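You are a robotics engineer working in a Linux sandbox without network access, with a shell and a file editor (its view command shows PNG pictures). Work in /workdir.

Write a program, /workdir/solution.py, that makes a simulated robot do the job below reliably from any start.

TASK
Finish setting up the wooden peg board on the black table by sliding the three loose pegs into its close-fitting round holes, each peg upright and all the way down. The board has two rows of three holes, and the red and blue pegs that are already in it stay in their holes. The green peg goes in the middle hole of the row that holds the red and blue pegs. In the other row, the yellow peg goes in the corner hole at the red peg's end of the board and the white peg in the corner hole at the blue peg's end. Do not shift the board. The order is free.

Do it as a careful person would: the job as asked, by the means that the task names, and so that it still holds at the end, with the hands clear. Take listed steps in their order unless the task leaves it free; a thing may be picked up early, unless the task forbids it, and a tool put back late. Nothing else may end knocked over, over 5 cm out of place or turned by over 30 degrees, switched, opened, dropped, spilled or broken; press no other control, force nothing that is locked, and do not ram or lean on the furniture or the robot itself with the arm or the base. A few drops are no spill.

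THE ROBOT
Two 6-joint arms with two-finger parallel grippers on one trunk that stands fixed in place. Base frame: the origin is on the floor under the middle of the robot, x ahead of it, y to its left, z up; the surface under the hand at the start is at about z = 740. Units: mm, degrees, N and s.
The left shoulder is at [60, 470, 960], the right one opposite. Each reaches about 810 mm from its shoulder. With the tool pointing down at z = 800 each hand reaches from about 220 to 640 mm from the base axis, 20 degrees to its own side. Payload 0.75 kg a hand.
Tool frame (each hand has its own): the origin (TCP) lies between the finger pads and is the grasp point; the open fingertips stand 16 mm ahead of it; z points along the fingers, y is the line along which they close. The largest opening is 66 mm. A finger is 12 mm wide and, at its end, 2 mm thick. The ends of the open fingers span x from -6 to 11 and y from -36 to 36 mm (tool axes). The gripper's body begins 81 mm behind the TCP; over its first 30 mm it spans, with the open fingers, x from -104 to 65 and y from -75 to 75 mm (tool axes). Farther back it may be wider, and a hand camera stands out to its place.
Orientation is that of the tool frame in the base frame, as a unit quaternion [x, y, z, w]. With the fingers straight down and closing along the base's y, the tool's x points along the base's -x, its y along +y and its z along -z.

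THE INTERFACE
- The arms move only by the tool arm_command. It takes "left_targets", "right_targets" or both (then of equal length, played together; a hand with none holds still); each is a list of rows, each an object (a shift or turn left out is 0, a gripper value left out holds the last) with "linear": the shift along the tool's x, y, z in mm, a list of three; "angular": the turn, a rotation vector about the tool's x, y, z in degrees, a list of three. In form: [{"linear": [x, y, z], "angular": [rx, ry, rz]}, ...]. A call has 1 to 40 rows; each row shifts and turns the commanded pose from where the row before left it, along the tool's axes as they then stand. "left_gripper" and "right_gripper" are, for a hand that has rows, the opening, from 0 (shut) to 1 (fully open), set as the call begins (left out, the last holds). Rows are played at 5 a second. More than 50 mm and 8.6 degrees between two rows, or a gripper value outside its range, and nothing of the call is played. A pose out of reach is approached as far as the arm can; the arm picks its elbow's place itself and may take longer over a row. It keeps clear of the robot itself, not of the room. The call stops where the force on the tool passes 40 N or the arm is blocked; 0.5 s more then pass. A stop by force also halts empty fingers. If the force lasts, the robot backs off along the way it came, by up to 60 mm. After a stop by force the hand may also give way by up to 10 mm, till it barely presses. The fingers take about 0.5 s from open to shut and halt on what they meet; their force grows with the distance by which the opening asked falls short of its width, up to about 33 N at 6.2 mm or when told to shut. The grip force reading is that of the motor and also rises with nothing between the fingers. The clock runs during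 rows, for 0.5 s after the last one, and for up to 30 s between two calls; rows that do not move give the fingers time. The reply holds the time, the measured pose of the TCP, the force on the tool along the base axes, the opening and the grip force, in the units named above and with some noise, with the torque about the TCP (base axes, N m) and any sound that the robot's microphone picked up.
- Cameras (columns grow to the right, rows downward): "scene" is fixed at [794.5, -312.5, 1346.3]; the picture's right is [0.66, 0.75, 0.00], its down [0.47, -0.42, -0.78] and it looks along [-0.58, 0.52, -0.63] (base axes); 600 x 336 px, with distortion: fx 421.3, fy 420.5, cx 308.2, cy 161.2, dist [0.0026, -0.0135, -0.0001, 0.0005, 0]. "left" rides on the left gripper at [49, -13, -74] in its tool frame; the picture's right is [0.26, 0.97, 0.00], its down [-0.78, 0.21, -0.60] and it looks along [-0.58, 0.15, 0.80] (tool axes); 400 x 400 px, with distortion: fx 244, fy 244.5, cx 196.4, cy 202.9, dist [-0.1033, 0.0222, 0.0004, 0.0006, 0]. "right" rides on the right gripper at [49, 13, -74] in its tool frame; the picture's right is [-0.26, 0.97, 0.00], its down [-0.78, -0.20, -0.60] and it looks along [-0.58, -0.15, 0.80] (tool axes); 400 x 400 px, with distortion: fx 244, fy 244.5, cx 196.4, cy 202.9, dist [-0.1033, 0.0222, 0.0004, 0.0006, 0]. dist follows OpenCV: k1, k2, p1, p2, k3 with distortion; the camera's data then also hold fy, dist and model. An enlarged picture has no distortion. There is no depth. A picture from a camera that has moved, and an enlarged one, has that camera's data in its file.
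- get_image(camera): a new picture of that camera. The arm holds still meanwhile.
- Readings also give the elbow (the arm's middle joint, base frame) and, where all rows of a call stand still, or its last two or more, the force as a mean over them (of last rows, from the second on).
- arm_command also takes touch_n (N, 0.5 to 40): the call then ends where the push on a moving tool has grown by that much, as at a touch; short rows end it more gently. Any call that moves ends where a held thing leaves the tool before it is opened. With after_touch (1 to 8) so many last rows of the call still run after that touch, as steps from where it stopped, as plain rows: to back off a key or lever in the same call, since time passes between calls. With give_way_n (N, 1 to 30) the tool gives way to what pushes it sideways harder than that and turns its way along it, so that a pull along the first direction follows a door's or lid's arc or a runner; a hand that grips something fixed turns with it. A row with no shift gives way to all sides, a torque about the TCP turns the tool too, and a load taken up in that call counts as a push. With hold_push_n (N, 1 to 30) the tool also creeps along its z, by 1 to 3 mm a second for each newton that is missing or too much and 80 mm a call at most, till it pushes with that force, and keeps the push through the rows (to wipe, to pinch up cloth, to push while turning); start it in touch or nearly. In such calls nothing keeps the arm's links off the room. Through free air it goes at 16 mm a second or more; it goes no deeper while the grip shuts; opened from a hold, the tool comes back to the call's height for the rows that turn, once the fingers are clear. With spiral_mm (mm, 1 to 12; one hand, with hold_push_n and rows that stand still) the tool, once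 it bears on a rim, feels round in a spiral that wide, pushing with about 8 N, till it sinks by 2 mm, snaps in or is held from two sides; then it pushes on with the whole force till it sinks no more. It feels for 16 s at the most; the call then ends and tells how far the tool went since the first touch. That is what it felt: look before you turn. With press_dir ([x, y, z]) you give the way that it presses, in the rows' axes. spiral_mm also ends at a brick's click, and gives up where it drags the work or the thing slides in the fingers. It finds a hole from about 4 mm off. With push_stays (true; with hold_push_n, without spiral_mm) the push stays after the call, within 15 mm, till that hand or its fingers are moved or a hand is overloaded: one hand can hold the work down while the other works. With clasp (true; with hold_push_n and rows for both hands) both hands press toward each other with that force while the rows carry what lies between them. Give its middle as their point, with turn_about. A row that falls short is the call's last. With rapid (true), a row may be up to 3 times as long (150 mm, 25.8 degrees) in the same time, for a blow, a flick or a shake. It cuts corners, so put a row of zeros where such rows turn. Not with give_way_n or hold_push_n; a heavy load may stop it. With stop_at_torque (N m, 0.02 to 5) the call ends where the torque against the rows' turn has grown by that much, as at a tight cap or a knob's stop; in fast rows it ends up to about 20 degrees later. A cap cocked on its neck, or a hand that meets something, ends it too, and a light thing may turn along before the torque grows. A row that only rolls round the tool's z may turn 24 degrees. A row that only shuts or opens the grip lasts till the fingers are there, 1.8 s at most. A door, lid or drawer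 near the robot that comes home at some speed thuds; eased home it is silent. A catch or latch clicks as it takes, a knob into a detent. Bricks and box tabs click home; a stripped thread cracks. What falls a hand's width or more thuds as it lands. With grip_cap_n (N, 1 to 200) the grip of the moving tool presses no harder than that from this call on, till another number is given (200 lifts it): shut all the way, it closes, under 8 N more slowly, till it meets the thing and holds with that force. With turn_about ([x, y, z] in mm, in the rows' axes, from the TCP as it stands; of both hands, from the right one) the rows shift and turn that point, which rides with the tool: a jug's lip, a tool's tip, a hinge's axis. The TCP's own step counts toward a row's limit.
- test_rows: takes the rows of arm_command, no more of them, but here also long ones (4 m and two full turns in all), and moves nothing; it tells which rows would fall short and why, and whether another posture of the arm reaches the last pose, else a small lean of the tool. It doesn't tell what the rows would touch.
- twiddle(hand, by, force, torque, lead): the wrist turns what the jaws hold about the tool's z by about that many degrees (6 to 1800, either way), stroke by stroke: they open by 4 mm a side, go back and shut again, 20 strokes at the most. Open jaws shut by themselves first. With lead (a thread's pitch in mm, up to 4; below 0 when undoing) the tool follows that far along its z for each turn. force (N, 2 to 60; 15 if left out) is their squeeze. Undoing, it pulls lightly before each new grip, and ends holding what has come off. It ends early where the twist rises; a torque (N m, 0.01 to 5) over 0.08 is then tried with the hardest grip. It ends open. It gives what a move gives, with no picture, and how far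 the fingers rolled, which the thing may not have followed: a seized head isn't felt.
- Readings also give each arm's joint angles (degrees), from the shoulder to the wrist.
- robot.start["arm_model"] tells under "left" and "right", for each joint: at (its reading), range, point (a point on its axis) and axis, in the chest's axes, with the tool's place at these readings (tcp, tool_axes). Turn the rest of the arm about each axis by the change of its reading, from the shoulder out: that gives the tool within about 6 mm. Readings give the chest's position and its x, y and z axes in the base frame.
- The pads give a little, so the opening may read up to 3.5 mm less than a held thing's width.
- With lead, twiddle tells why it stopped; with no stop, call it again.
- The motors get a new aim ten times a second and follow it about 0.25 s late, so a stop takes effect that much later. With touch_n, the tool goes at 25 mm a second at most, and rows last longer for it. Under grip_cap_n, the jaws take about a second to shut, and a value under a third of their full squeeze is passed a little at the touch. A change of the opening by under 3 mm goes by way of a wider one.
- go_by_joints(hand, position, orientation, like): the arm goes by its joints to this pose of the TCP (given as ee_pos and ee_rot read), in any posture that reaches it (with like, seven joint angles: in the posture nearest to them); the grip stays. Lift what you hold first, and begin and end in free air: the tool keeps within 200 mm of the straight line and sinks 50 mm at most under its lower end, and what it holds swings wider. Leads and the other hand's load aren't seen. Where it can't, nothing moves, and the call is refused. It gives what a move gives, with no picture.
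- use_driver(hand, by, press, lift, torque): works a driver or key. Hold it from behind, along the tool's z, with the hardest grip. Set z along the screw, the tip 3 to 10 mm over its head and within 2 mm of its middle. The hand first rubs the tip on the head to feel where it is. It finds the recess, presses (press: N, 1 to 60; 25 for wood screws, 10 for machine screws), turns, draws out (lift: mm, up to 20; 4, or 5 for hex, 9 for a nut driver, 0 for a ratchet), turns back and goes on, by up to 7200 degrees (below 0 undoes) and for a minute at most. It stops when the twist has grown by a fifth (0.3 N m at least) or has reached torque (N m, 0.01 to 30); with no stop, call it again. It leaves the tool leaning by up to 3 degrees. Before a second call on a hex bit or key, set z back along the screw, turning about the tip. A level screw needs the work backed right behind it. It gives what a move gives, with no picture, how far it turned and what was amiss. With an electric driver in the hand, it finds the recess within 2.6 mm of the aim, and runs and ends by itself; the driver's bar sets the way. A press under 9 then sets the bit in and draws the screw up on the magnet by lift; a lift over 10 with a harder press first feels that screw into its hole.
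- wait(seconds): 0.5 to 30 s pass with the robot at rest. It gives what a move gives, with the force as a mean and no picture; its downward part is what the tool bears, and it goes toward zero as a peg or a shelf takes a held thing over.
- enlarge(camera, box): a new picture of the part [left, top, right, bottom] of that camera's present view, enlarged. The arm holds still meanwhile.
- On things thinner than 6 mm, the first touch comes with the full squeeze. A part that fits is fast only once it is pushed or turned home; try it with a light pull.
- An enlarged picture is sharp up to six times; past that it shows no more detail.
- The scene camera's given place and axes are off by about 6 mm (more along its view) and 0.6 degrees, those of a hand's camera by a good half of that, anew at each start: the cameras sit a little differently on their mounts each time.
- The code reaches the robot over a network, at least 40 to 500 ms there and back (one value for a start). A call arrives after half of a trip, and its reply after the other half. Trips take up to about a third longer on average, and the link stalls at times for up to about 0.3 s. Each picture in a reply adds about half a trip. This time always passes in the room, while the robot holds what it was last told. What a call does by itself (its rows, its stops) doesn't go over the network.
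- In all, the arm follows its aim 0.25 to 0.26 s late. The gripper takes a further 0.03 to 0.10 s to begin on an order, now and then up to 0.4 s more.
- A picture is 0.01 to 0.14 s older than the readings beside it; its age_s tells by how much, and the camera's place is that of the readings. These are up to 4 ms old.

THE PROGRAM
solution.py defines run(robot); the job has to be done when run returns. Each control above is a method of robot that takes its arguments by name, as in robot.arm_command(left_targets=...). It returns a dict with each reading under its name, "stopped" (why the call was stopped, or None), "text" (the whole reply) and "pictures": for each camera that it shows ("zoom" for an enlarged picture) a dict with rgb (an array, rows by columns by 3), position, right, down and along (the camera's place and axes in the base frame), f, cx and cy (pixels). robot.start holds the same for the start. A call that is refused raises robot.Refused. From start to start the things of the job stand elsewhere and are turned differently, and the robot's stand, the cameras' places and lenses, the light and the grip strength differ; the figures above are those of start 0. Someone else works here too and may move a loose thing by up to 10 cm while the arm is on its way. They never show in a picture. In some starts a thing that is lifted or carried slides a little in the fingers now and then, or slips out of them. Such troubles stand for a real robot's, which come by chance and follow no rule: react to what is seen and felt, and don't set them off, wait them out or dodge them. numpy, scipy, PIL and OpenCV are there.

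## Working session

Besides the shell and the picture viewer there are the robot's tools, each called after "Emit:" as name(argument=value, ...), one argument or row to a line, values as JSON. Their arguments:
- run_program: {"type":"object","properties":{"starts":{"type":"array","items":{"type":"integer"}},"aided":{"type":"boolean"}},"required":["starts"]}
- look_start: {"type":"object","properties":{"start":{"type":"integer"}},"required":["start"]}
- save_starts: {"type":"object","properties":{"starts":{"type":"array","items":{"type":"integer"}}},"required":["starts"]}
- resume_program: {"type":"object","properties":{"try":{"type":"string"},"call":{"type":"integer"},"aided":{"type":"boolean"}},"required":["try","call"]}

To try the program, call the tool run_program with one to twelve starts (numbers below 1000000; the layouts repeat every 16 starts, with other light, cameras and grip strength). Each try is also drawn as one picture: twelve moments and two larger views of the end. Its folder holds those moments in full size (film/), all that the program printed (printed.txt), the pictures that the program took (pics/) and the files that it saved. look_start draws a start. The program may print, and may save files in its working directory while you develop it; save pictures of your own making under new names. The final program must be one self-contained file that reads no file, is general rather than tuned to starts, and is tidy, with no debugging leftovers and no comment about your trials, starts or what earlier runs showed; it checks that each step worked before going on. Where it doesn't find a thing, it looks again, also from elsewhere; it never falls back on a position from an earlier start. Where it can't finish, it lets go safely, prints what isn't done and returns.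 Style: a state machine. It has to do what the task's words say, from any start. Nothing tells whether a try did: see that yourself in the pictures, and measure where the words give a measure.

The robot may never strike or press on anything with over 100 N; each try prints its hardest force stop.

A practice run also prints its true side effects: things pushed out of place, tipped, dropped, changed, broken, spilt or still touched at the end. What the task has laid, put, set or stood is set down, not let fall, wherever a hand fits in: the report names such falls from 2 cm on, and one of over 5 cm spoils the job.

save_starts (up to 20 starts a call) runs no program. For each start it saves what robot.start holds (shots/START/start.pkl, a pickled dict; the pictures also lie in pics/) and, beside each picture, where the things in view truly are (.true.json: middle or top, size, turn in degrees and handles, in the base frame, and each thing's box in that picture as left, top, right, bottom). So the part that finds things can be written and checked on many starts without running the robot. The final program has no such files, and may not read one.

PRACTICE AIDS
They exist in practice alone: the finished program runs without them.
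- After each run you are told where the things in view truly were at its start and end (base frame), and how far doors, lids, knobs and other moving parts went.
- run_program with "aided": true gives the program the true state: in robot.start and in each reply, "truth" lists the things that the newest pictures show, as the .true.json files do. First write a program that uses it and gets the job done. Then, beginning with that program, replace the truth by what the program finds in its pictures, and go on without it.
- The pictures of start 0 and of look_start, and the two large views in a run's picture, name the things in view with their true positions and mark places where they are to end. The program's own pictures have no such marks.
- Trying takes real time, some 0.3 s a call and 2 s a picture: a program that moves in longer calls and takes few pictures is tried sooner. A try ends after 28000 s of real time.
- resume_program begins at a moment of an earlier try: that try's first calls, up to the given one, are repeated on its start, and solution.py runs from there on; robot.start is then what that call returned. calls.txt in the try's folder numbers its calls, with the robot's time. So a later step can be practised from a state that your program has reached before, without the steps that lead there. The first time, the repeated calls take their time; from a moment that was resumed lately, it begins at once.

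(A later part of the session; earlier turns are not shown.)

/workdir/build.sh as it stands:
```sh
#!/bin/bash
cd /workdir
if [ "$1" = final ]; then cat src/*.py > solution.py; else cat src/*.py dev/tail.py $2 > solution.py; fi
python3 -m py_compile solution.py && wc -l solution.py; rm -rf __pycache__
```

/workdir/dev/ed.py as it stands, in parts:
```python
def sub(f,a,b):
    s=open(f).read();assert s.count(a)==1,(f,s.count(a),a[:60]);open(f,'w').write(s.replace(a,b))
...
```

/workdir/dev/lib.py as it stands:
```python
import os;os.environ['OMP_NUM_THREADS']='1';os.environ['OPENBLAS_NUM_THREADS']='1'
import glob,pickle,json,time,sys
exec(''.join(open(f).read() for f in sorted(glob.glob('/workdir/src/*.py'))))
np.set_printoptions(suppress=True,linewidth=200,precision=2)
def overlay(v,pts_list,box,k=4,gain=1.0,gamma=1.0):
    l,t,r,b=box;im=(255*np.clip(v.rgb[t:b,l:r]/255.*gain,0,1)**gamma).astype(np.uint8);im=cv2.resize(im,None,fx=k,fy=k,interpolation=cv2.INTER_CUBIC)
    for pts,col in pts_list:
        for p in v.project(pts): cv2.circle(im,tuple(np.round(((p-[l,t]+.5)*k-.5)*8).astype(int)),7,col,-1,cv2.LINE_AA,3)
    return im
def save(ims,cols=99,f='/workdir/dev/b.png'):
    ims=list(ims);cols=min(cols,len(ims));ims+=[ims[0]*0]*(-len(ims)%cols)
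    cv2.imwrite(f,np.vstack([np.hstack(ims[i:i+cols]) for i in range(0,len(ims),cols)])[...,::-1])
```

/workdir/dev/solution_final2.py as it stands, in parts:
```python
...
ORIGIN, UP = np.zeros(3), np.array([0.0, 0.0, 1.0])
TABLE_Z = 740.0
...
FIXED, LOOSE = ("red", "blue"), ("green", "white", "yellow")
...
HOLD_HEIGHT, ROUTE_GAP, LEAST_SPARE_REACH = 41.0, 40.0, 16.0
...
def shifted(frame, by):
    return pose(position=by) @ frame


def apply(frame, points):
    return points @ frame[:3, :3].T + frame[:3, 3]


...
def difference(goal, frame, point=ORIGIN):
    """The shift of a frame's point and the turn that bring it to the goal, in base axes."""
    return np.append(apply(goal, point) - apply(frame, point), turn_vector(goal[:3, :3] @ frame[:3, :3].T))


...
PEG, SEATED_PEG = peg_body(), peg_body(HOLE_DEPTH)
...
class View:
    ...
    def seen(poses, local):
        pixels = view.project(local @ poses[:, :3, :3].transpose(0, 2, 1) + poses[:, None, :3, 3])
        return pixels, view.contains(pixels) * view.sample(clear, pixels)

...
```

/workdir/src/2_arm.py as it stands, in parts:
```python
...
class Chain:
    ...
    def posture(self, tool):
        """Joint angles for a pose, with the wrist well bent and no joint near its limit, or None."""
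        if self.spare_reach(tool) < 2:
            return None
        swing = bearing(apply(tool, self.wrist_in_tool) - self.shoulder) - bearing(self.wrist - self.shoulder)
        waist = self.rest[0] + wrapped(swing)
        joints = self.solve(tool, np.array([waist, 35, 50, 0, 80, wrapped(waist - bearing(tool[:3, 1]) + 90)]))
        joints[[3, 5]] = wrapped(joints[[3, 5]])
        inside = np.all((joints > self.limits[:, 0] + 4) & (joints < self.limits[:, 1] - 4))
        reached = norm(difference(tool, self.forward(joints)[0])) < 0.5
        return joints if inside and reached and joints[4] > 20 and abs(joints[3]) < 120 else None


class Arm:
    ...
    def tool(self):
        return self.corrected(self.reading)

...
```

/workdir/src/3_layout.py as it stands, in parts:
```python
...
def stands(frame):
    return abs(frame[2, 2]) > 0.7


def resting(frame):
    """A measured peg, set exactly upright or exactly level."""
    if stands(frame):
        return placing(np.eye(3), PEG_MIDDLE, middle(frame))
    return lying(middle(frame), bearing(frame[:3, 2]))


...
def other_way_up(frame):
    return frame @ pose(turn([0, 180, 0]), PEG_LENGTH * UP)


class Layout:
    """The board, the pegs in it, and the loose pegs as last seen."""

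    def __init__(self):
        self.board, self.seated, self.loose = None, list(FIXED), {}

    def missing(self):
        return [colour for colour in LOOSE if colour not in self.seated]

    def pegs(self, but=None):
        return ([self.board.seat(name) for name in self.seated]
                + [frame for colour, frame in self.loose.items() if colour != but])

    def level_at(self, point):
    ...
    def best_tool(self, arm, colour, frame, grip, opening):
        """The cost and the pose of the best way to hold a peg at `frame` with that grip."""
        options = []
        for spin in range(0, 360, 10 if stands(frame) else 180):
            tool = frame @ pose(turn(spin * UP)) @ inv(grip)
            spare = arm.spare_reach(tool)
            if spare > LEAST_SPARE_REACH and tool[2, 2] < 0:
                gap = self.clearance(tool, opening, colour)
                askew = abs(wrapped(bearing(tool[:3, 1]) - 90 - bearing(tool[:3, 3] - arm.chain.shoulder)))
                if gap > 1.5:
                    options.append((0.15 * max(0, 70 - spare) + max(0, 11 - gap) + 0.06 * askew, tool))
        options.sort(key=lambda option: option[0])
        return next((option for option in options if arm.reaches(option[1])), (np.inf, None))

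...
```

```bash
cd /workdir; sed -n 1,420p src/4_job.py
```

```text
# ---------------------------------------------------------------- the job

MISHAPS = (Interrupted, cv2.error, ValueError)  # a move that fails, or a picture that cannot be fitted


class Job:
    """The state machine. Each state does one step, checks it and returns the next state."""

    def __init__(self, robot):
        self.robot = robot
        self.arms = [Arm(robot, side) for side in ("left", "right")]
        self.layout = Layout()
        self.scene_error = np.zeros(3)
        self.mirages, self.spots = [], []
        self.surveys, self.approaches, self.decisions = 0, dict.fromkeys(LOOSE, 0), 0
        self.arm, self.inspectors, self.peg_seen, self.board_seen = self.arms[0], set(), False, False
        self.colour, self.grip, self.planned_grip, self.allowance = None, None, None, ORIGIN
        self.taking, self.origin, self.putting, self.rest = None, None, None, None

    def run(self):
        state, mishaps = self.begin, 0
        for _ in range(MOST_STATES):
            try:
                state = state()
            except MISHAPS as reason:
                print(f"A step was cut short: {reason}")
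                state, mishaps = self.recover, mishaps + 1
            if state is None or mishaps > MOST_MISHAPS:
                break
        self.finish()

    def finish(self):
        """Let go of what is still held, get the hands clear and tell what is not done."""
        steps = [self.put_back, self.swing, self.set_down, self.release] if self.gripping() else []
        for step in [*steps, self.park_all]:
            try:
                step()
            except MISHAPS as reason:
                print(f"A step was cut short: {reason}")
        for colour in self.layout.missing():
            print(f"Not done: the {colour} peg is not in its hole.")

    # ------------------------------------------------------------ states

    def begin(self):
        for arm in self.arms:
            arm.anchor()
        return self.survey

    def survey(self):
        """With the arms out of the way, find the board and the loose pegs."""
        self.surveys += 1
        if self.surveys > MOST_SURVEYS:
            return None
        self.park_all()
        layout = self.layout
        layout.loose, board, self.inspectors = {}, None, set()
        for view in self.overviews():
            board = board or find_board(view, layout.seated)
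            layout.board = board or layout.board
            self.note_pegs(view, [colour for colour in layout.missing() if colour not in layout.loose])
            if board and len(layout.loose) == len(layout.missing()):
                break
        return self.survey if layout.board is None else self.choose

    def choose(self):
        """Take the next peg for which there is a way, once that arm has inspected the board."""
        layout = self.layout
        wanted = [colour for colour in layout.missing() if self.approaches[colour] < MOST_APPROACHES]
        for colour in sorted((colour for colour in wanted if colour in layout.loose), key=layout.in_order):
            frame = layout.loose[colour]
            blocked = layout.in_order(colour) and not layout.has_room(layout.board.mouth(colour), colour)
            plan = not blocked and (self.direct_plan(colour, frame) or self.relay_plan(colour, frame))
            if plan:
                self.colour, (_, self.arm, self.grip, self.taking) = colour, plan
                return self.approach if self.arm in self.inspectors else self.inspect
        if not self.inspectors:
            self.arm = max(self.arms, key=lambda arm: arm.spare_reach(self.board_lookout(arm)))
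            return self.inspect
        return self.survey if wanted else None

    def inspect(self):
        """Measure the board from above, see which pegs are home and renew the places of the others."""
        arm, layout = self.arm, self.layout
        self.park_all(but=arm)
        self.withdraw(arm)
        arm.set_opening(FULL_OPENING)
        arm.travel(self.board_lookout(arm))
        view = arm.look()
        if not self.see_board(view):
            return self.survey
        found = {(colour, hole): peg_in_hole(view, layout.board, hole, colour, layout.seated)
                 for colour, hole in itertools.product(LOOSE, HOLE_OF) if hole not in FIXED}
        found = {pair: frame for pair, frame in found.items() if frame is not None}
        home = [colour for (colour, hole), frame in found.items() if hole == colour and layout.sunk(frame) > HOME_DEPTH]
        self.inspectors.add(arm)
        layout.seated = [*FIXED, *home]
        layout.loose = {colour: frame for colour, frame in layout.loose.items() if colour not in home}
        if layout.missing():
            self.check_scene()
            self.note_pegs(view, [colour for colour in layout.missing() if colour not in layout.loose])
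        layout.loose.update({colour: frame for (colour, hole), frame in found.items() if not {colour, hole} & {*home}})
        return self.choose

    def approach(self):
        """Come down on the peg along the fingers, looking at it on the way."""
        arm, colour = self.arm, self.colour
        self.approaches[colour] += 1
        self.park_all(but=arm)
        arm.set_opening(PICK_OPENING)
        for back, allowed in ((115, 35), (50, 18), (0, 11)):
            arm.travel(arm.within_reach(self.taking @ pose(position=-back * UP)), stride=25 if back > 50 else 12)
            expected = self.taking @ self.grip
            frame = self.see_peg(arm.look(), expected)
            if frame is None:
                self.mirages.append((colour, middle(expected)))
                return self.survey
            self.layout.loose[colour] = frame
            self.taking = shifted(self.taking, apply(frame, PEG_HOLD) - apply(expected, PEG_HOLD))
            if (norm(middle(frame) - middle(expected)) > allowed or angle_between(frame[:3, 2], expected[:3, 2]) > 20
                    or back < 100 and arm.spare_reach(self.taking) < LEAST_SPARE_REACH / 2):
                self.withdraw(arm)
                return self.choose
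        return self.grasp

    def grasp(self):
        arm, layout = self.arm, self.layout
        arm.settle(self.taking, PINCH, across=1.2, height=3.0 if stands(layout.loose[self.colour]) else 2.0)
        self.grip = inv(arm.tool) @ self.taking @ self.grip
        self.grip[1, 3] -= middle(self.grip)[1]
        self.taking, self.decisions, self.allowance = arm.tool, 0, ORIGIN
        self.origin = layout.loose.pop(self.colour)
        arm.squeeze = LIGHT_GRIP if layout.sunk(self.origin) else FIRM_GRIP
        arm.set_opening(0)
        place = middle(self.origin)
        if not self.gripping():
            return self.recover
        if layout.level_at(place) == TABLE_Z:
            self.spots.append(place)
        return self.lift

    def lift(self):
        """Raise the peg clear of the board's top, and see how it sits in the fingers."""
        rise = CARRY_Z + PEG_RADIUS * (not stands(self.peg())) - self.peg()[2, 3]
        if rise > 4:
            self.arm.slide(rise * UP, self.grip[:3, 3])
        self.arm.squeeze = FIRM_GRIP
        return self.decide if self.watch() else self.recover

    def decide(self):
        """Held as it is, the peg goes into its hole, or else on to the table to be taken anew, or else back."""
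        colour = self.colour
        self.decisions += 1
        self.planned_grip, self.rest, self.putting = self.grip, None, None
        if self.decisions <= 6 and angle_between(self.grip[:3, 2], -UP) < LEANS[-1] + 8:
            self.putting = self.into_hole(self.arm, colour, self.grip)[1]
        if self.putting is None and self.decisions <= 9:
            _, self.rest, self.putting = self.best_rest(self.arm, colour, self.grip, self.rests(colour))
        if self.putting is None:
            return self.put_back
        return self.carry if stands(self.peg()) and stands(self.putting @ self.grip) else self.swing

    def swing(self):
        """High above the other things, turn the peg as it is to go down and take it to its place."""
        arm, centre = self.arm, middle(self.grip)
        for tool in (arm.tool, self.putting):
            aloft = shifted(tool, (TURNING_Z - apply(tool, centre)[2]) * UP)
            arm.travel(arm.within_reach(aloft), centre, stride=12)
        if not self.watch():
            return self.recover
        return self.decide if self.rest is None or self.has_slid() else self.set_down

    def carry(self):
        """Take the peg to its place leg by leg, low over the table and round the other pegs."""
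        arm = self.arm
        for _ in range(12):
            foot, here = self.grip[:3, 3], self.peg()[:3, 3]
            if here[2] < BOARD_Z + 6:
                break
            goal = self.layout.board.seat(self.colour) if self.rest is None else self.rest
            place = np.append(goal[:2, 3], CARRY_Z)
            final = self.holding(pose(position=place), self.putting)
            if norm((place - here)[:2]) < 8 and norm(difference(final, arm.tool)[3:]) < 8:
                return self.align if self.rest is None else self.set_down
            way = self.layout.route(np.append(here[:2], CARRY_Z), place, self.colour)
            legs = norm(np.diff(way, axis=0), axis=1) + 0.01
            length = min(legs[0], 90.0)
            turning = turn(difference(final, arm.tool)[3:] * length / legs.sum())
            corner = way[0] + (way[1] - way[0]) * length / legs[0]
            arm.travel(placing(turning @ arm.tool[:3, :3], foot, corner), foot, stride=12)
            if not self.watch():
                return self.recover
            if self.has_slid():
                break
        return self.lift

    def align(self):
        """Bring the peg's foot on to the shoulder's arc into the hole, till the camera finds no more to correct.
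        From here on the grip is light, so that the peg yields and not the board."""
        arm = self.arm
        arm.squeeze = LIGHT_GRIP
        for attempt in range(5):
            arc = arm.arc(self.grip[:3, 3])
            target = self.layout.board.mouth(self.colour) + self.allowance
            hover = target + np.append((HOVER_GAP - CROSSING_GAP) * arc, HOVER_GAP)
            arm.settle(self.holding(pose(position=hover), arm.tool), self.grip[:3, 3], 0.5, 3.5, arc)
            if not self.watch():
                return self.recover
            way = self.way_to_hole() + self.allowance
            miss = norm(way[:2] - (way[2] + CROSSING_GAP) * arc)
            if not (self.peg_seen and self.board_seen):
                self.decisions += 2
                break
            if self.has_slid() or miss > 12:
                break
            if miss < 0.6 + 0.1 * attempt and angle_between(self.peg()[:3, 2], UP) < 2.8:
                return self.enter
        return self.lift

    def enter(self):
        """Dip the peg's foot into the hole and see whether it went in. If it stands on the rim, the next aim
        allows for the side on which it landed."""
        for _ in range(3):
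            if self.way_to_hole()[2] < ENTRY_DEPTH - 1.8:
                self.arm.dip(ENTRY_DEPTH - self.way_to_hole()[2], self.grip[:3, 3])
        self.planned_grip = self.grip
        if not self.watch():
            return self.recover
        if self.entered():
            return self.insert
        self.allowance = self.allowance + np.clip(self.way_to_hole(), -2.5, 2.5) * [0.35, 0.35, 0]
        return self.lift

    def insert(self):
        """Slide the peg down to the bottom of its hole. One that goes in askew is drawn out, not forced."""
        foot = self.planned_grip[:3, 3]
        for _ in range(3):
            sideways = self.layout.board.mouth(self.colour) - apply(self.arm.tool, foot)
            self.arm.slide(np.append(sideways[:2], self.way_to_hole()[2] - HOLE_DEPTH), foot)
            if not self.watch():
                return self.recover
            if self.entered() and self.way_to_hole()[2] > HOME_DEPTH:
                self.layout.seated.append(self.colour)
                return self.release
            if not self.entered() or angle_between(self.peg()[:3, 2], UP) > 8:
                break
        return self.lift

    def put_back(self):
        """With nowhere else to go, the peg returns to the place that it was taken from."""
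        self.rest, self.putting = self.origin, self.holding(self.origin, self.taking)
        return self.swing

    def set_down(self):
        """Lower the peg, with a light grip, till it is on the table."""
        foot = self.grip[:3, 3]
        self.arm.settle(shifted(self.holding(self.rest, self.putting), 15 * UP), foot, across=4.0, height=5.0)
        if not self.watch():
            return self.recover
        self.arm.squeeze = LIGHT_GRIP
        for _ in range(4):
            gap = apply(self.peg(), PEG)[:, 2].min() - self.layout.level_at(middle(self.peg()))
            if gap < 1.5 or self.arm.slide(-max(gap, 3.5) * UP, foot) < 1:
                break
        self.layout.loose[self.colour] = resting(self.peg())
        return self.release

    def release(self):
        self.arm.squeeze, self.inspectors = FIRM_GRIP, set()
        self.arm.set_opening(max(PLACE_OPENING, self.arm.opening + 12))
        self.withdraw(self.arm)
        return self.inspect

    def recover(self):
        """After a mishap: go on with a peg that is still held, or else let go and look anew."""
        if self.gripping():
            return self.lift
        return self.survey if self.layout.board is None else self.release

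    # ------------------------------------------------------------ moving and holding

    def withdraw(self, arm):
        height = FREE_Z - arm.tool[2, 3]
        if height > 12:
            arm.travel(arm.within_reach(shifted(arm.tool, height * UP)), stride=12)

    def park_all(self, but=None):
        for arm in self.arms:
            place = arm.chain.shoulder * [0, 0.96, 0] + [330, 0, 1000]
            if arm is not but and norm(arm.tool[:3, 3] - place) > 40:
                self.withdraw(arm)
                arm.travel(pose(tool_rotation(0, 0), place))

    def board_lookout(self, arm):
        centre = self.layout.board.frame[:3, 3]
        for lean in range(5, 50, 5):
            tool = placing(tool_rotation(bearing(centre - arm.chain.shoulder), lean), np.array([-14, 0, 185]), centre)
            if arm.spare_reach(tool) > 30:
                break
        return tool

    def gripping(self):
        return 13 < self.arm.opening < 23

    def peg(self):
        return self.arm.tool @ self.grip

    def way_to_hole(self):
        """From the held peg's foot to the middle of its hole's rim."""
        return self.layout.board.mouth(self.colour) - self.peg()[:3, 3]

    def entered(self):
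        """Whether the held peg's whole foot is below the rim."""
        return self.peg_seen and BOARD_Z - apply(self.peg(), ring(PEG_RADIUS, 12))[:, 2].max() > 2.7

    def has_slid(self):
        change = difference(self.grip, self.planned_grip)
        return norm(change[:3]) > 7 or angle_between(self.grip[:3, 2], self.planned_grip[:3, 2]) > 8

    def holding(self, frame, like):
        """The tool pose, turned as little as can be from `like`, that has the gripped peg at `frame`."""
        rotation = turn_onto(like[:3, :3] @ self.grip[:3, 2], frame[:3, 2]) @ like[:3, :3]
        return placing(rotation, self.grip[:3, 3], frame[:3, 3])

    # ------------------------------------------------------------ planning

    def into_hole(self, arm, colour, grip):
        """(cost, tool pose) to have a peg in its hole with that grip."""
        layout = self.layout
        if not layout.has_room(layout.board.mouth(colour), colour):
            return np.inf, None
        return layout.best_tool(arm, colour, layout.board.seat(colour), grip, PLACE_OPENING)

    def takings(self, colour, frame, leans):
        """(cost, arm, grip, tool pose) for each way to take a peg with one of these leans. A lying peg may be
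        met a little askew: the closing fingers turn it."""
        ends, skews = ([frame], [0]) if stands(frame) else ([frame, other_way_up(frame)], [0, -14, 14])
        for skew, arm, end, lean in itertools.product(skews, self.arms, ends, leans):
            grip, pinched = grip_at(lean), placing(turn(skew * UP) @ end[:3, :3], PEG_HOLD, apply(end, PEG_HOLD))
            cost, tool = self.layout.best_tool(arm, colour, pinched, grip, PICK_OPENING)
            if tool is not None:
                yield 0.5 * cost + 0.25 * (lean + abs(skew)) + 2 * (arm not in self.inspectors), arm, grip, tool

    def direct_plan(self, colour, frame):
        """The best way to take a standing peg so that it can go straight into its hole, or None."""
        return cheapest((cost + self.into_hole(arm, colour, grip)[0], arm, grip, tool)
                        for cost, arm, grip, tool in self.takings(colour, frame, LEANS if stands(frame) else ()))

    def relay_plan(self, colour, frame):
        """The best way to take a peg so that it can be stood, or at least laid, in a better place, or None."""
        rests = self.rests(colour, middle(frame))
        for leans in [SHIFTING_LEANS] if stands(frame) else [RAISING_LEANS, LAYING_LEANS]:
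            plan = cheapest((cost + self.best_rest(arm, colour, grip, rests)[0], arm, grip, tool)
                            for cost, arm, grip, tool in self.takings(colour, frame, leans))
            if plan:
                return plan
        return None

    def rests(self, colour, *more):
        """(cost, pose) to leave a peg on the table where pegs have been, so that it can be taken again."""
        layout, rests = self.layout, []
        for rank, spot in enumerate([*self.spots, *more]):
            spot, room = np.append(spot[:2], TABLE_Z), layout.board.distance(spot)
            if room > 20 and layout.has_room(spot, colour):
                cost, frame = 2 * rank + 0.1 * max(0, 60 - room), pose(position=spot)
                rests.append((cost + 50 * (self.direct_plan(colour, frame) is None), frame))
                frames = [lying(spot + PEG_RADIUS * UP, azimuth) for azimuth in range(0, 360, 30) if room > 40]
                rests += [(cost + 100, frame) for frame in frames if any(self.takings(colour, frame, RAISING_LEANS))]
        return sorted(rests, key=lambda rest: rest[0])

    def best_rest(self, arm, colour, grip, rests):
        """(cost, the peg's pose, tool pose) of the best of these rests for that grip."""
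        best = (np.inf, None, None)
        for cost, frame in rests:
            if cost < best[0]:
                effort, tool = self.layout.best_tool(arm, colour, frame, grip, PICK_OPENING)
                best = min(best, (cost + effort, frame, tool), key=lambda option: option[0])
        return best

    # ------------------------------------------------------------ looking

    def scene(self):
        view = View(self.robot.get_image(camera="scene")["pictures"]["scene"])
        view.camera = shifted(view.camera, -self.scene_error)
        return view

    def overviews(self):
        """The scene camera's view, then the hand cameras' from several places."""
        yield self.scene()
        for arm in self.arms:
            self.park_all(but=arm)
            side = np.sign(arm.chain.shoulder[1])
            for x, y in ((290, 260), (290, 20), (470, 120), (470, 300)):
                arm.travel(pose(tool_rotation(0, 0), [x, side * y, 980]))
                yield arm.look()

    def note_pegs(self, view, colours):
        for colour in colours:
            for frame in self.layout.candidates(view, colour, max(0.66 - 0.06 * self.surveys, 0.4)):
                if sum(name == colour and norm(place - middle(frame)) < 30 for name, place in self.mirages) < 2:
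                    self.layout.loose[colour] = frame
                    break

    def check_scene(self):
        """Learn the scene camera's error from the measured board, and renew the loose pegs' places."""
        view = self.scene()
        board = find_board(view, self.layout.seated)
        if board is not None and board.red_side == self.layout.board.red_side:
            error = (board.frame - self.layout.board.frame)[:3, 3] * [1, 1, 0]
            self.scene_error += error
            view.camera = shifted(view.camera, -error)
        self.note_pegs(view, self.layout.missing())

    def board_guesses(self, view, others, fresh):
        """Where the board may be in a hand's view, and how far that may be off."""
        layout = self.layout
        if fresh:
            yield layout.board, (2.0, 0.5)
```

```bash
cd /workdir; sed -n 415,481p src/4_job.py; cat dev/x_drop.py; cat dev/ed.py; cat dev/tail.py; cat dev/q56.py
```

```text
    def board_guesses(self, view, others, fresh):
        """Where the board may be in a hand's view, and how far that may be off."""
        layout = self.layout
        if fresh:
            yield layout.board, (2.0, 0.5)
        board, match = match_board(view, layout.board, layout.seated, others, reach=12.0 if fresh else 36.0)
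        if match > 0.4:
            yield board, (6.0, 3.0)
        board = find_board(view, layout.seated)
        if board is not None:
            yield board, (6.0, 3.0)

    def see_board(self, view, others=(), fresh=False):
        """Measure the board in a hand's view. Tells whether it was there."""
        best, best_agreement = None, 0.65
        for guess, doubt in self.board_guesses(view, others, fresh):
            board, agreement = fit_board(view, guess, self.layout.seated, others, doubt)
            agreement -= 0.002 * min(norm((board.frame - self.layout.board.frame)[:3, 3]), 70)
            if agreement > best_agreement and angle_between(board.frame[:3, 2], UP) < 10:
                best, best_agreement = board, agreement
            if best_agreement > 0.82:
                break
        if best is not None:
            self.layout.board = best.moved(self.arm.level(view, best.frame, BOARD_Z))
        return best is not None

    def see_peg(self, view, expected):
        """The pose of the chosen peg in a hand's view, or None."""
        layout, fits = self.layout, []
        others = [apply(frame, PEG) for frame in layout.pegs(but=self.colour)]
        for guess in [expected, *layout.candidates(view, self.colour)[:4]]:
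            fits.append(fit_peg(view, self.colour, guess, around(view, guess, 6.0), (5.0, 2.0),
                                in_front(view, others, guess), layout.sunk(guess)))
            if fits[-1][1] > 0.85:
                break
        frame, agreement = max(fits, key=lambda fit: fit[1])
        if agreement < 0.5:
            return None
        if layout.sunk(frame):
            return frame
        return resting(other_way_up(frame) if frame[:3, 2] @ expected[:3, 2] < 0 and not stands(frame) else frame)

    def watch(self):
        """Measure the peg in the fingers, and the board if it is in view. Tells whether the peg is there."""
        if not self.gripping():
            return False
        view = self.arm.look()
        peg = view.tool @ self.grip
        sunk = self.layout.sunk(peg)
        fits = [fit_peg(view, self.colour, peg, in_fingers(view, peg, slip, swing), (1.5, 3.0), (), hidden)
                for slip, swing, hidden in sorted({(1.6, 3.5, sunk), (24, 42, sunk), (24, 42, 0.0)})]
        frame, agreement = max(fits, key=lambda fit: fit[1])
        self.peg_seen = agreement > 0.45
        if self.peg_seen:
            self.grip = inv(view.tool) @ frame
        near = self.layout.board.distance(peg[:3, 3]) < 55 and stands(peg) and stands(view.tool)
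        self.board_seen = near and self.see_board(view, [apply(view.tool @ self.grip, PEG)], fresh=True)
        return self.gripping()


def cheapest(plans):
    return min((plan for plan in plans if plan[0] < np.inf), key=lambda plan: plan[0], default=None)


def run(robot):
    Job(robot).run()

_dropped = set(); _carry = Job.carry
_rng = None
def _dropcarry(self):
    global _rng
    if _rng is None: _rng = np.random.default_rng(int(abs(self.robot.start["left_ee_pos"][0] * 10 + self.robot.start["pictures"]["scene"]["rgb"][100, 100, 0])))
    if self.colour in _DROP and self.colour not in _dropped:
        _dropped.add(self.colour); arm = self.arm
        way = self.layout.route(np.append(self.peg()[:2, 3], CARRY_Z), np.append(self.layout.board.mouth(self.colour)[:2], CARRY_Z), self.colour)
        step = (way[1] - way[0]) * _rng.uniform(0.1, 0.4)
        d = unit(step) * min(norm(step), 40)
        if norm(step - d) > 3: arm.travel(shifted(arm.tool, step - d), stride=12)
        here = arm.chain.forward(arm.aim)[0]
        aims = [arm.chain.solve(shifted(here, d * k), arm.aim) for k in (0.33, 0.66, 1)]
        for _ in range(50):
            want = here @ pose(turn(24 * heading(_rng.uniform(0, 360))))
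            if arm.chain.spare_reach(want) > 55 and arm.chain.posture(want) is not None: break
        tilt = arm.chain.solve(want, arm.aim)
        try:
            arm._play([tilt]); arm._play([a + tilt - arm.chain.solve(here, arm.aim) for a in aims], **{f"{arm.side}_gripper": 0.42})
        except Interrupted: pass
        arm.set_opening(0)
        _say("DROPPED at", self.peg()[:3, 3])
        raise Interrupted("test drop")
    return _carry(self)
Job.carry = _dropcarry
_DROP = ("green", "white")
def sub(f,a,b):
    s=open(f).read();assert s.count(a)==1,(f,s.count(a),a[:60]);open(f,'w').write(s.replace(a,b))
def between(f,a,b,new):
    s=open(f).read();i=s.index(a);j=s.index(b,i) if b else len(s);open(f,'w').write(s[:i]+new+s[j:])
H,V,A,L,J=['/workdir/src/'+n for n in ('0_head.py','1_vision.py','2_arm.py','3_layout.py','4_job.py')]


# ======== development hooks
import pickle as _pk, time as _tm, traceback as _tb
np.set_printoptions(suppress=True, linewidth=220, precision=1)
_LOG = []; _T = [0.0]; _CUR = [None]; _LINES = []
def _say(*a):
    _LINES.append(f"[{_T[0]:.0f}] " + " ".join(str(x) for x in a))
def _vd(v):
    if not hasattr(v, "_id"):
        v._id = len(_LOG); _LOG.append(("view", dict(rgb=v.rgb, focal=v.focal, centre=v.centre, dist=v.distortion, camera=v.camera.copy(), tool=None if v.tool is None else v.tool.copy(), opening=v.opening)))
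    return v._id
def _plain(x):
    if isinstance(x, Board): return ("Board", x.frame.copy(), x.red_side)
    if isinstance(x, (list, tuple)): return [_plain(y) for y in x]
    return x.copy() if isinstance(x, np.ndarray) else x
def _wrapf(name, fmt):
    f = globals()[name]
    def g(view, *a, **k):
        i = _vd(view); cam = view.camera.copy(); pa = _plain([None if isinstance(x, np.ndarray) and x.ndim == 3 else x for x in a]); r = f(view, *a, **k)
        _LOG.append((name, dict(view=i, camera=cam, args=pa, kw=k, res=_plain(r), state=_CUR[0], t=_T[0])))
        _say("   ", name, f"v{i}", fmt(a, r)); return r
    globals()[name] = g
_wrapf("fit_peg", lambda a, r: f"{a[0]} {r[0][:3,3]} d{r[0][:3,3]-a[1][:3,3]} ax{np.degrees(r[0][:2,2])} ag {r[1]:.2f}")
_wrapf("fit_board", lambda a, r: f"{r[0].frame[:3,3]} n{np.degrees(r[0].frame[:2,2])} yaw {bearing(r[0].frame[:3,0]):.1f} ag {r[1]:.2f}")
_wrapf("find_board", lambda a, r: None if r is None else r.frame[:3, 3])
def _wraps(name):
    f = getattr(Job, name)
    def g(self):
        _CUR[0] = name
        _say(name, self.colour, self.arm and self.arm.side, "" if self.arm is None else f"tcp {self.arm.tool[:3,3]} w {self.arm.opening}", "" if self.grip is None else f"grip {self.grip[:3,3]} {angle_between(self.grip[:3,2],-UP):.1f}")
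        if name in ("enter", "insert", "release") and self.rest is None and self.gripping():
            peg = self.arm.tool @ self.grip
            _say("    foot-mouth", peg[:3, 3] - self.layout.board.mouth(self.colour), "tilt", np.degrees(peg[:2, 2]))
            for extra in _EXTRA: extra(self, name)
        if name == "choose": _say("    loose", {c: (middle(f).round().tolist(), "up" if stands(f) else "LYING") for c, f in self.layout.loose.items()}, self.layout.seated[2:])
        if len(_STATES) > 250: raise RuntimeError("DEV STATE LIMIT")
        _STATES.append(name); return f(self)
    g.__name__ = name; setattr(Job, name, g)
_STATES = []; _EXTRA = []
for _n in [n for n in "begin survey inspect choose approach grasp lift decide carry align enter insert set_down release recover finish swing put_back".split() if hasattr(Job, n)]: _wraps(_n)
def _wrapa(name):
    f = getattr(Arm, name)
    def g(self, goal, point=ORIGIN, *a, **k):
        p0 = apply(self.tool, point); u = heading(bearing(p0 - self.chain.shoulder)); B = np.array([u, np.cross(UP, u), UP]); q0 = self.joints
        r = f(self, goal, point, *a, **k); p1 = apply(self.tool, point)
        want = p0 + goal if name == "slide" else p0 + np.append(goal, 0) if name == "trim" else apply(goal, point)
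        ang = "" if name != "travel" else difference(goal, self.tool)[3:]
        _say("      ~", name, "want", B @ (want - p0), "err", B @ (p1 - want), ang, "b", " ".join("%.1f" % x for x in self.bias), "tr %.2f" % self.trail[1], "F%.0f" % norm(_LOG[-1][1].get("rep", {}).get(self.side + "_ft_force", [0])))
        _LOG.append(("move", dict(name=name, state=_CUR[0], want=B @ (want - p0), err=B @ (p1 - want), dq=self.joints - q0, lead=self.aim - self.joints)))
        return r
    setattr(Arm, name, g)
for _n in ("travel", "trim", "slide"): _wrapa(_n)
class _Robot:
    def __init__(s, r): s._r = r; s.start = r.start; s.Refused = r.Refused; s.n = 0; s.np = 0; s.t0 = _tm.time()
    def __getattr__(s, name):
        f = getattr(s._r, name)
        def g(**k):
            s.n += 1
            if s.n > 700 or _tm.time() - s.t0 > 700: raise RuntimeError("DEV LIMIT")
            try: rep = f(**k)
            except s.Refused as e:
                _say("REFUSED", s.n, e); _LOG.append(("refused", dict(kw=k))); raise
            _T[0] = rep.get("t", _T[0]); s.np += bool(rep.get("pictures"))
            _LOG.append(("call", dict(name=name, kw=k, n=s.n, state=_CUR[0], rep={a: b for a, b in rep.items() if a not in ("pictures",)})))
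            if rep.get("stopped"): _say("STOPPED", s.n, rep["stopped"])
            return rep
        return g
_run = run
def run(robot):
    r = _Robot(robot); t0 = _tm.time(); _LOG.append(('start', robot.start))
    try: _run(r)
    except Exception: print(_tb.format_exc()[-1500:])
    _pk.dump(_LOG, open("log.pkl", "wb")); open("trace.txt", "w").write("\n".join(_LINES) + "\n")
    short = dict(begin="", survey="S", inspect="i", choose="", approach="A", grasp="G", lift="L", carry="c", align="a", enter="e", insert="I", set_down="D", release="R ", recover="!!", finish="F", decide="", swing="T", put_back="P")
    print("".join(short.get(x, x) for x in _STATES), f"| calls {r.n} pics {r.np} t {_T[0]:.0f} real {_tm.time()-t0:.0f}")
import sys
lim=sys.argv[1]
exec(open('/workdir/dev/lib.py').read().replace("open(f).read() for","open(f).read().replace('abs(joints[3]) < 120','abs(joints[3]) < '+lim) for"))
class Rb:
    class Refused(Exception): pass
rng=np.random.default_rng(1); C={}
for s in range(16):
    r=Rb(); r.start=pickle.load(open(f'/workdir/shots/{s}/start.pkl','rb')); job=Job(r); Ly=job.layout
    v=View(r.start['pictures']['scene']); Ly.board=find_board(v,FIXED); job.note_pegs(v,LOOSE); home=dict(Ly.loose)
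    for c in LOOSE:
        job.spots.append(middle(home[c]))
        for _ in range(3):
            while True:
                p=middle(home[c])+rng.uniform(0,.7)*(Ly.board.mouth(c)-middle(home[c]))+rng.normal(0,25,3); p[2]=749.5
                f=lying(p,rng.uniform(0,360))
                if Ly.board.distance(apply(f,PEG)).min()>0: break
            Ly.loose[c]=f; plan=job.relay_plan(c,f)
            k='none' if not plan else 'raise' if angle_between(plan[2][:3,2],-UP)<70 else 'lay'
            C[k]=C.get(k,0)+1
        del Ly.loose[c]; Ly.seated.append(c)
print(lim,C)
```

```bash
cd /workdir; cp dev/solution_final2.py solution.py; diff <(cat dev/src_final2/*.py) <(cat src/*.py); ls runs | tail -5
```

```text
676,680d675
<     def within_reach(self, tool):
<         """That pose, drawn toward the shoulder if it is too far out."""
<         inward = unit(self.shoulder - apply(tool, self.wrist_in_tool))
<         return shifted(tool, max(LEAST_SPARE_REACH - self.spare_reach(tool), 0) * inward)
< 
750a746,756
>     def spare_reach(self, tool):
>         return self.chain.spare_reach(self.as_read(tool))
> 
>     def within_reach(self, tool):
>         """That pose, drawn toward the shoulder if it is too far out."""
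>         inward = unit(self.chain.shoulder - apply(tool, self.chain.wrist_in_tool))
>         return shifted(tool, max(LEAST_SPARE_REACH - self.spare_reach(tool), 0) * inward)
> 
>     def reaches(self, tool):
>         return self.chain.posture(self.as_read(tool)) is not None
> 
960c966
<     def best_tool(self, chain, colour, frame, grip, opening):
---
>     def best_tool(self, arm, colour, frame, grip, opening):
965c971
<             spare = chain.spare_reach(tool)
---
>             spare = arm.spare_reach(tool)
968c974
<                 askew = abs(wrapped(bearing(tool[:3, 1]) - 90 - bearing(tool[:3, 3] - chain.shoulder)))
---
>                 askew = abs(wrapped(bearing(tool[:3, 1]) - 90 - bearing(tool[:3, 3] - arm.chain.shoulder)))
972c978
<         return next((option for option in options if chain.posture(option[1]) is not None), (np.inf, None))
---
>         return next((option for option in options if arm.reaches(option[1])), (np.inf, None))
1067c1073
<             self.arm = max(self.arms, key=lambda arm: arm.chain.spare_reach(self.board_lookout(arm)))
---
>             self.arm = max(self.arms, key=lambda arm: arm.spare_reach(self.board_lookout(arm)))
1101c1107
<             arm.travel(arm.chain.within_reach(self.taking @ pose(position=-back * UP)), stride=25 if back > 50 else 12)
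---
>             arm.travel(arm.within_reach(self.taking @ pose(position=-back * UP)), stride=25 if back > 50 else 12)
1108c1114,1116
<             if norm(middle(frame) - middle(expected)) > allowed or angle_between(frame[:3, 2], expected[:3, 2]) > 20:
---
>             self.taking = shifted(self.taking, apply(frame, PEG_HOLD) - apply(expected, PEG_HOLD))
>             if (norm(middle(frame) - middle(expected)) > allowed or angle_between(frame[:3, 2], expected[:3, 2]) > 20
>                     or back < 100 and arm.spare_reach(self.taking) < LEAST_SPARE_REACH / 2):
1111d1118
<             self.taking = shifted(self.taking, apply(frame, PEG_HOLD) - apply(expected, PEG_HOLD))
1156c1163
<             arm.travel(arm.chain.within_reach(aloft), centre, stride=12)
---
>             arm.travel(arm.within_reach(aloft), centre, stride=12)
1273c1280
<             arm.travel(arm.chain.within_reach(shifted(arm.tool, height * UP)), stride=12)
---
>             arm.travel(arm.within_reach(shifted(arm.tool, height * UP)), stride=12)
1286c1293
<             if arm.chain.spare_reach(tool) > 30:
---
>             if arm.spare_reach(tool) > 30:
1320c1327
<         return layout.best_tool(arm.chain, colour, layout.board.seat(colour), grip, PLACE_OPENING)
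---
>         return layout.best_tool(arm, colour, layout.board.seat(colour), grip, PLACE_OPENING)
1328c1335
<             cost, tool = self.layout.best_tool(arm.chain, colour, pinched, grip, PICK_OPENING)
---
>             cost, tool = self.layout.best_tool(arm, colour, pinched, grip, PICK_OPENING)
1364c1371
<                 effort, tool = self.layout.best_tool(arm.chain, colour, frame, grip, PICK_OPENING)
---
>                 effort, tool = self.layout.best_tool(arm, colour, frame, grip, PICK_OPENING)
041_start400008
041_start400009
041_start400010
041_start400011
042_start30
```

```bash
cd /workdir; grep -n "STOPPED\|DROPPED" runs/042_start30/trace.txt | cut -c1-200; n=$(grep -n "STOPPED" runs/042_start30/trace.txt | head -1 | cut -d: -f1); sed -n "$((n-22)),$((n+6))p" runs/042_start30/trace.txt | cut -c1-210
```

```text
28:[42] DROPPED at [490.1   9.4 779.3]
164:[216] DROPPED at [351.5 -51.7 796.8]
203:[284] STOPPED 137 stopped in row 7 (right hand): the force on the tool passed its limit at 41 N (the readings are from after the stop); the commanded pose is now the measured one
222:[320] STOPPED 151 stopped in row 7 (right hand): the force on the tool passed its limit at 43 N (the readings are from after the stop); the commanded pose is now the measured one
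241:[357] STOPPED 165 stopped in row 7 (right hand): the force on the tool passed its limit at 40 N (the readings are from after the stop); the commanded pose is now the measured one
260:[394] STOPPED 179 stopped in row 7 (right hand): the force on the tool passed its limit at 40 N (the readings are from after the stop); the commanded pose is now the measured one
279:[430] STOPPED 193 stopped in row 7 (right hand): the force on the tool passed its limit at 44 N (the readings are from after the stop); the commanded pose is now the measured one
[244]     fit_peg v288 white [ 342.5 -102.   734.5] d[2.2 3.6 0.8] ax[-24.3 -51.9] ag 0.02
[244]     fit_peg v288 white [ 309.6 -152.4  738.6] d[ -2.3   5.6 -10.9] ax[17.2 54.6] ag 0.97
[248]       ~ travel want [  0.    0.  100.9] err [0.7 0.9 1.5] [-0.3  0.3 -0.4] b 0.0 -0.0 -0.2 -0.1 -0.1 0.2 tr 0.88 F6
[248] choose white right tcp [ 320.  -179.3  881.5] w 42.1 grip [35.6 -0.  34. ] 55.0
[248]     loose {'yellow': ([382.0, 190.0, 770.0], 'up'), 'white': ([319.0, -124.0, 738.0], 'LYING')} ['green']
[248] inspect yellow left tcp [ 329.6  451.7 1000.3] w 66.1 grip [ 9.1 -0.  48.4] 10.0
[256]       ~ travel want [-195.8 -188.7  118.5] err [-0.7  0.7  1.7] [0.  0.4 0.2] b -0.0 0.1 -0.2 0.0 -0.1 0.1 tr 0.85 F3
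[262]       ~ travel want [  39.1 -366.2  -50.6] err [-2.9  1.1 -2.9] [-0.5 -0.5  0.2] b -0.0 0.1 -0.3 -0.0 -0.0 0.1 tr 1.21 F8
[262]     fit_board v299 [357.5  43.5 767.6] n[0.  2.4] yaw 2.9 ag 1.00
[262]     fit_peg v299 green [382.7  51.9 745.3] d[ 1.1 -0.2 -0.7] ax[-0.3 -0.1] ag 0.77
[262]     fit_peg v299 green [383.9  49.4 758. ] d[ 2.3 -2.7 12. ] ax[-7.2  6.8] ag 0.55
[262]     find_board v304 None
[262] choose yellow left tcp [340.5  85.5 946.2] w 66.1 grip [ 9.1 -0.  48.4] 10.0
[262]     loose {'yellow': ([382.0, 190.0, 770.0], 'up'), 'white': ([341.0, -121.0, 750.0], 'LYING')} ['green']
[262] approach white right tcp [ 329.  -451.1 1001.7] w 42.1 grip [35.6 -0.  34. ] 55.0
[269]       ~ travel want [-301.9  207.    53.8] err [-0.3  0.6  1.5] [ 0.1  0.4 -0. ] b 0.0 0.3 -0.3 -0.1 -0.0 0.1 tr 1.14 F7
[277]       ~ travel want [   7.6  248.5 -150.4] err [ 0.7 -0.6 -1.2] [ 0.2 -0.3  0.1] b 0.0 0.0 -0.1 0.1 -0.1 -0.1 tr 0.79 F6
[277]     fit_peg v312 white [346.  -96.4 737.3] d[ -2.8  -4.9 -12.2] ax[-18.2 -54.3] ag 0.46
[277]     fit_peg v312 white [ 323.2 -162.8  733.9] d[ -1.6   6.  -15.6] ax[18.2 54.3] ag 0.97
[281]       ~ travel want [ 16.4  16.  -68.4] err [-2.4 -0.2 -1.1] [ 0.5  0.1 -0.1] b -0.1 0.0 -0.2 0.4 0.1 -0.3 tr 0.81 F8
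[281]     fit_peg v318 white [334.6 -96.1 726.6] d[-5.3  9.1 -6.6] ax[-17.3 -54.6] ag 0.09
[281]     fit_peg v318 white [ 309.8 -152.7  738.3] d[ -2.1   5.6 -11.2] ax[17.3 54.6] ag 0.97
[284] STOPPED 137 stopped in row 7 (right hand): the force on the tool passed its limit at 41 N (the readings are from after the stop); the commanded pose is now the measured one
[284] recover white right tcp [ 318.7 -150.1  754.2] w 42.1 grip [35.6 -0.  34. ] 55.0
[284] release white right tcp [ 318.7 -150.1  754.2] w 42.1 grip [35.6 -0.  34. ] 55.0
[289]       ~ travel want [  0.    0.  125.3] err [-1.3  0.6  3.8] [-0.2  0.5 -0.3] b -0.0 0.4 -0.2 -0.0 0.1 0.1 tr 0.63 F3
[289] inspect white right tcp [ 314.1 -149.9  883.8] w 54.2 grip [35.6 -0.  34. ] 55.0
[300]       ~ travel want [139.8  83.2  61.8] err [-0.2  0.2  8.7] [-0.5  0.6 -0. ] b -0.1 0.8 -0.1 0.1 -0.1 0.1 tr 0.80 F8
[300]     fit_board v330 [360.5  60.8 766.1] n[-0.2 -0.2] yaw 3.6 ag 0.98
```

```bash
cd /workdir; cp -r src dev/src_042; python3 - <<'E'
exec(open('dev/ed.py').read())
sub(A,"abs(joints[3]) < 120","abs(joints[3]) < 65")
sub(A,'''"""Joint angles for a pose, with the wrist well bent and no joint near its limit, or None."""''',
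      '''"""Joint angles for a pose, with the wrist well bent, the forearm not rolled far and no joint near its
        limit, or None."""''')
sub(L,'''    """The board, the pegs in it, and the loose pegs as last seen."""

    def __init__(self):
        self.board, self.seated, self.loose = None, list(FIXED), {}
''','''    """The board, the pegs in it, the loose pegs as last seen, and the tool poses that a hand did not get to."""

    def __init__(self):
        self.board, self.seated, self.loose, self.dead_ends = None, list(FIXED), {}, []
''')
sub(L,'''    def best_tool(self, arm, colour, frame, grip, opening):''','''    def is_dead_end(self, tool):
        changes = (difference(tool, dead_end) for dead_end in self.dead_ends)
        return any(norm(change[:3]) < 25 and norm(change[3:]) < 18 for change in changes)

    def best_tool(self, arm, colour, frame, grip, opening):''')
sub(L,"            if spare > LEAST_SPARE_REACH and tool[2, 2] < 0:","            if spare > LEAST_SPARE_REACH and tool[2, 2] < 0 and not self.is_dead_end(tool):")
sub(J,'''                print(f"A step was cut short: {reason}")
                state, mishaps''','''                print(f"A step was cut short: {reason}")
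                if state in (self.approach, self.grasp):
                    self.layout.dead_ends.append(self.taking)
                state, mishaps''')
sub(J,'''        return resting(other_way_up(frame) if frame[:3, 2] @ expected[:3, 2] < 0 and not stands(frame) else frame)
''','''        frame = resting(other_way_up(frame) if frame[:3, 2] @ expected[:3, 2] < 0 and not stands(frame) else frame)
        return shifted(frame, max(TABLE_Z - 4 - apply(frame, PEG)[:, 2].min(), 0) * UP)
''')
sub(J,'''"""The pose of the chosen peg in a hand's view, or None."""''','''"""The pose of the chosen peg in a hand's view, never much below the table's top, or None."""''')
E
sed -i "s/abs(joints\[3\]) < 120/abs(joints[3]) < 65/" dev/q56.py; awk 'length>120' src/*.py; time python3 dev/q56.py 65; ./build.sh dev dev/x_drop.py
```

```text
65 {'raise': 116, 'lay': 19, 'none': 9}
1585 solution.py
real	2m31.159s
user	2m28.854s
sys	0m2.775s
```

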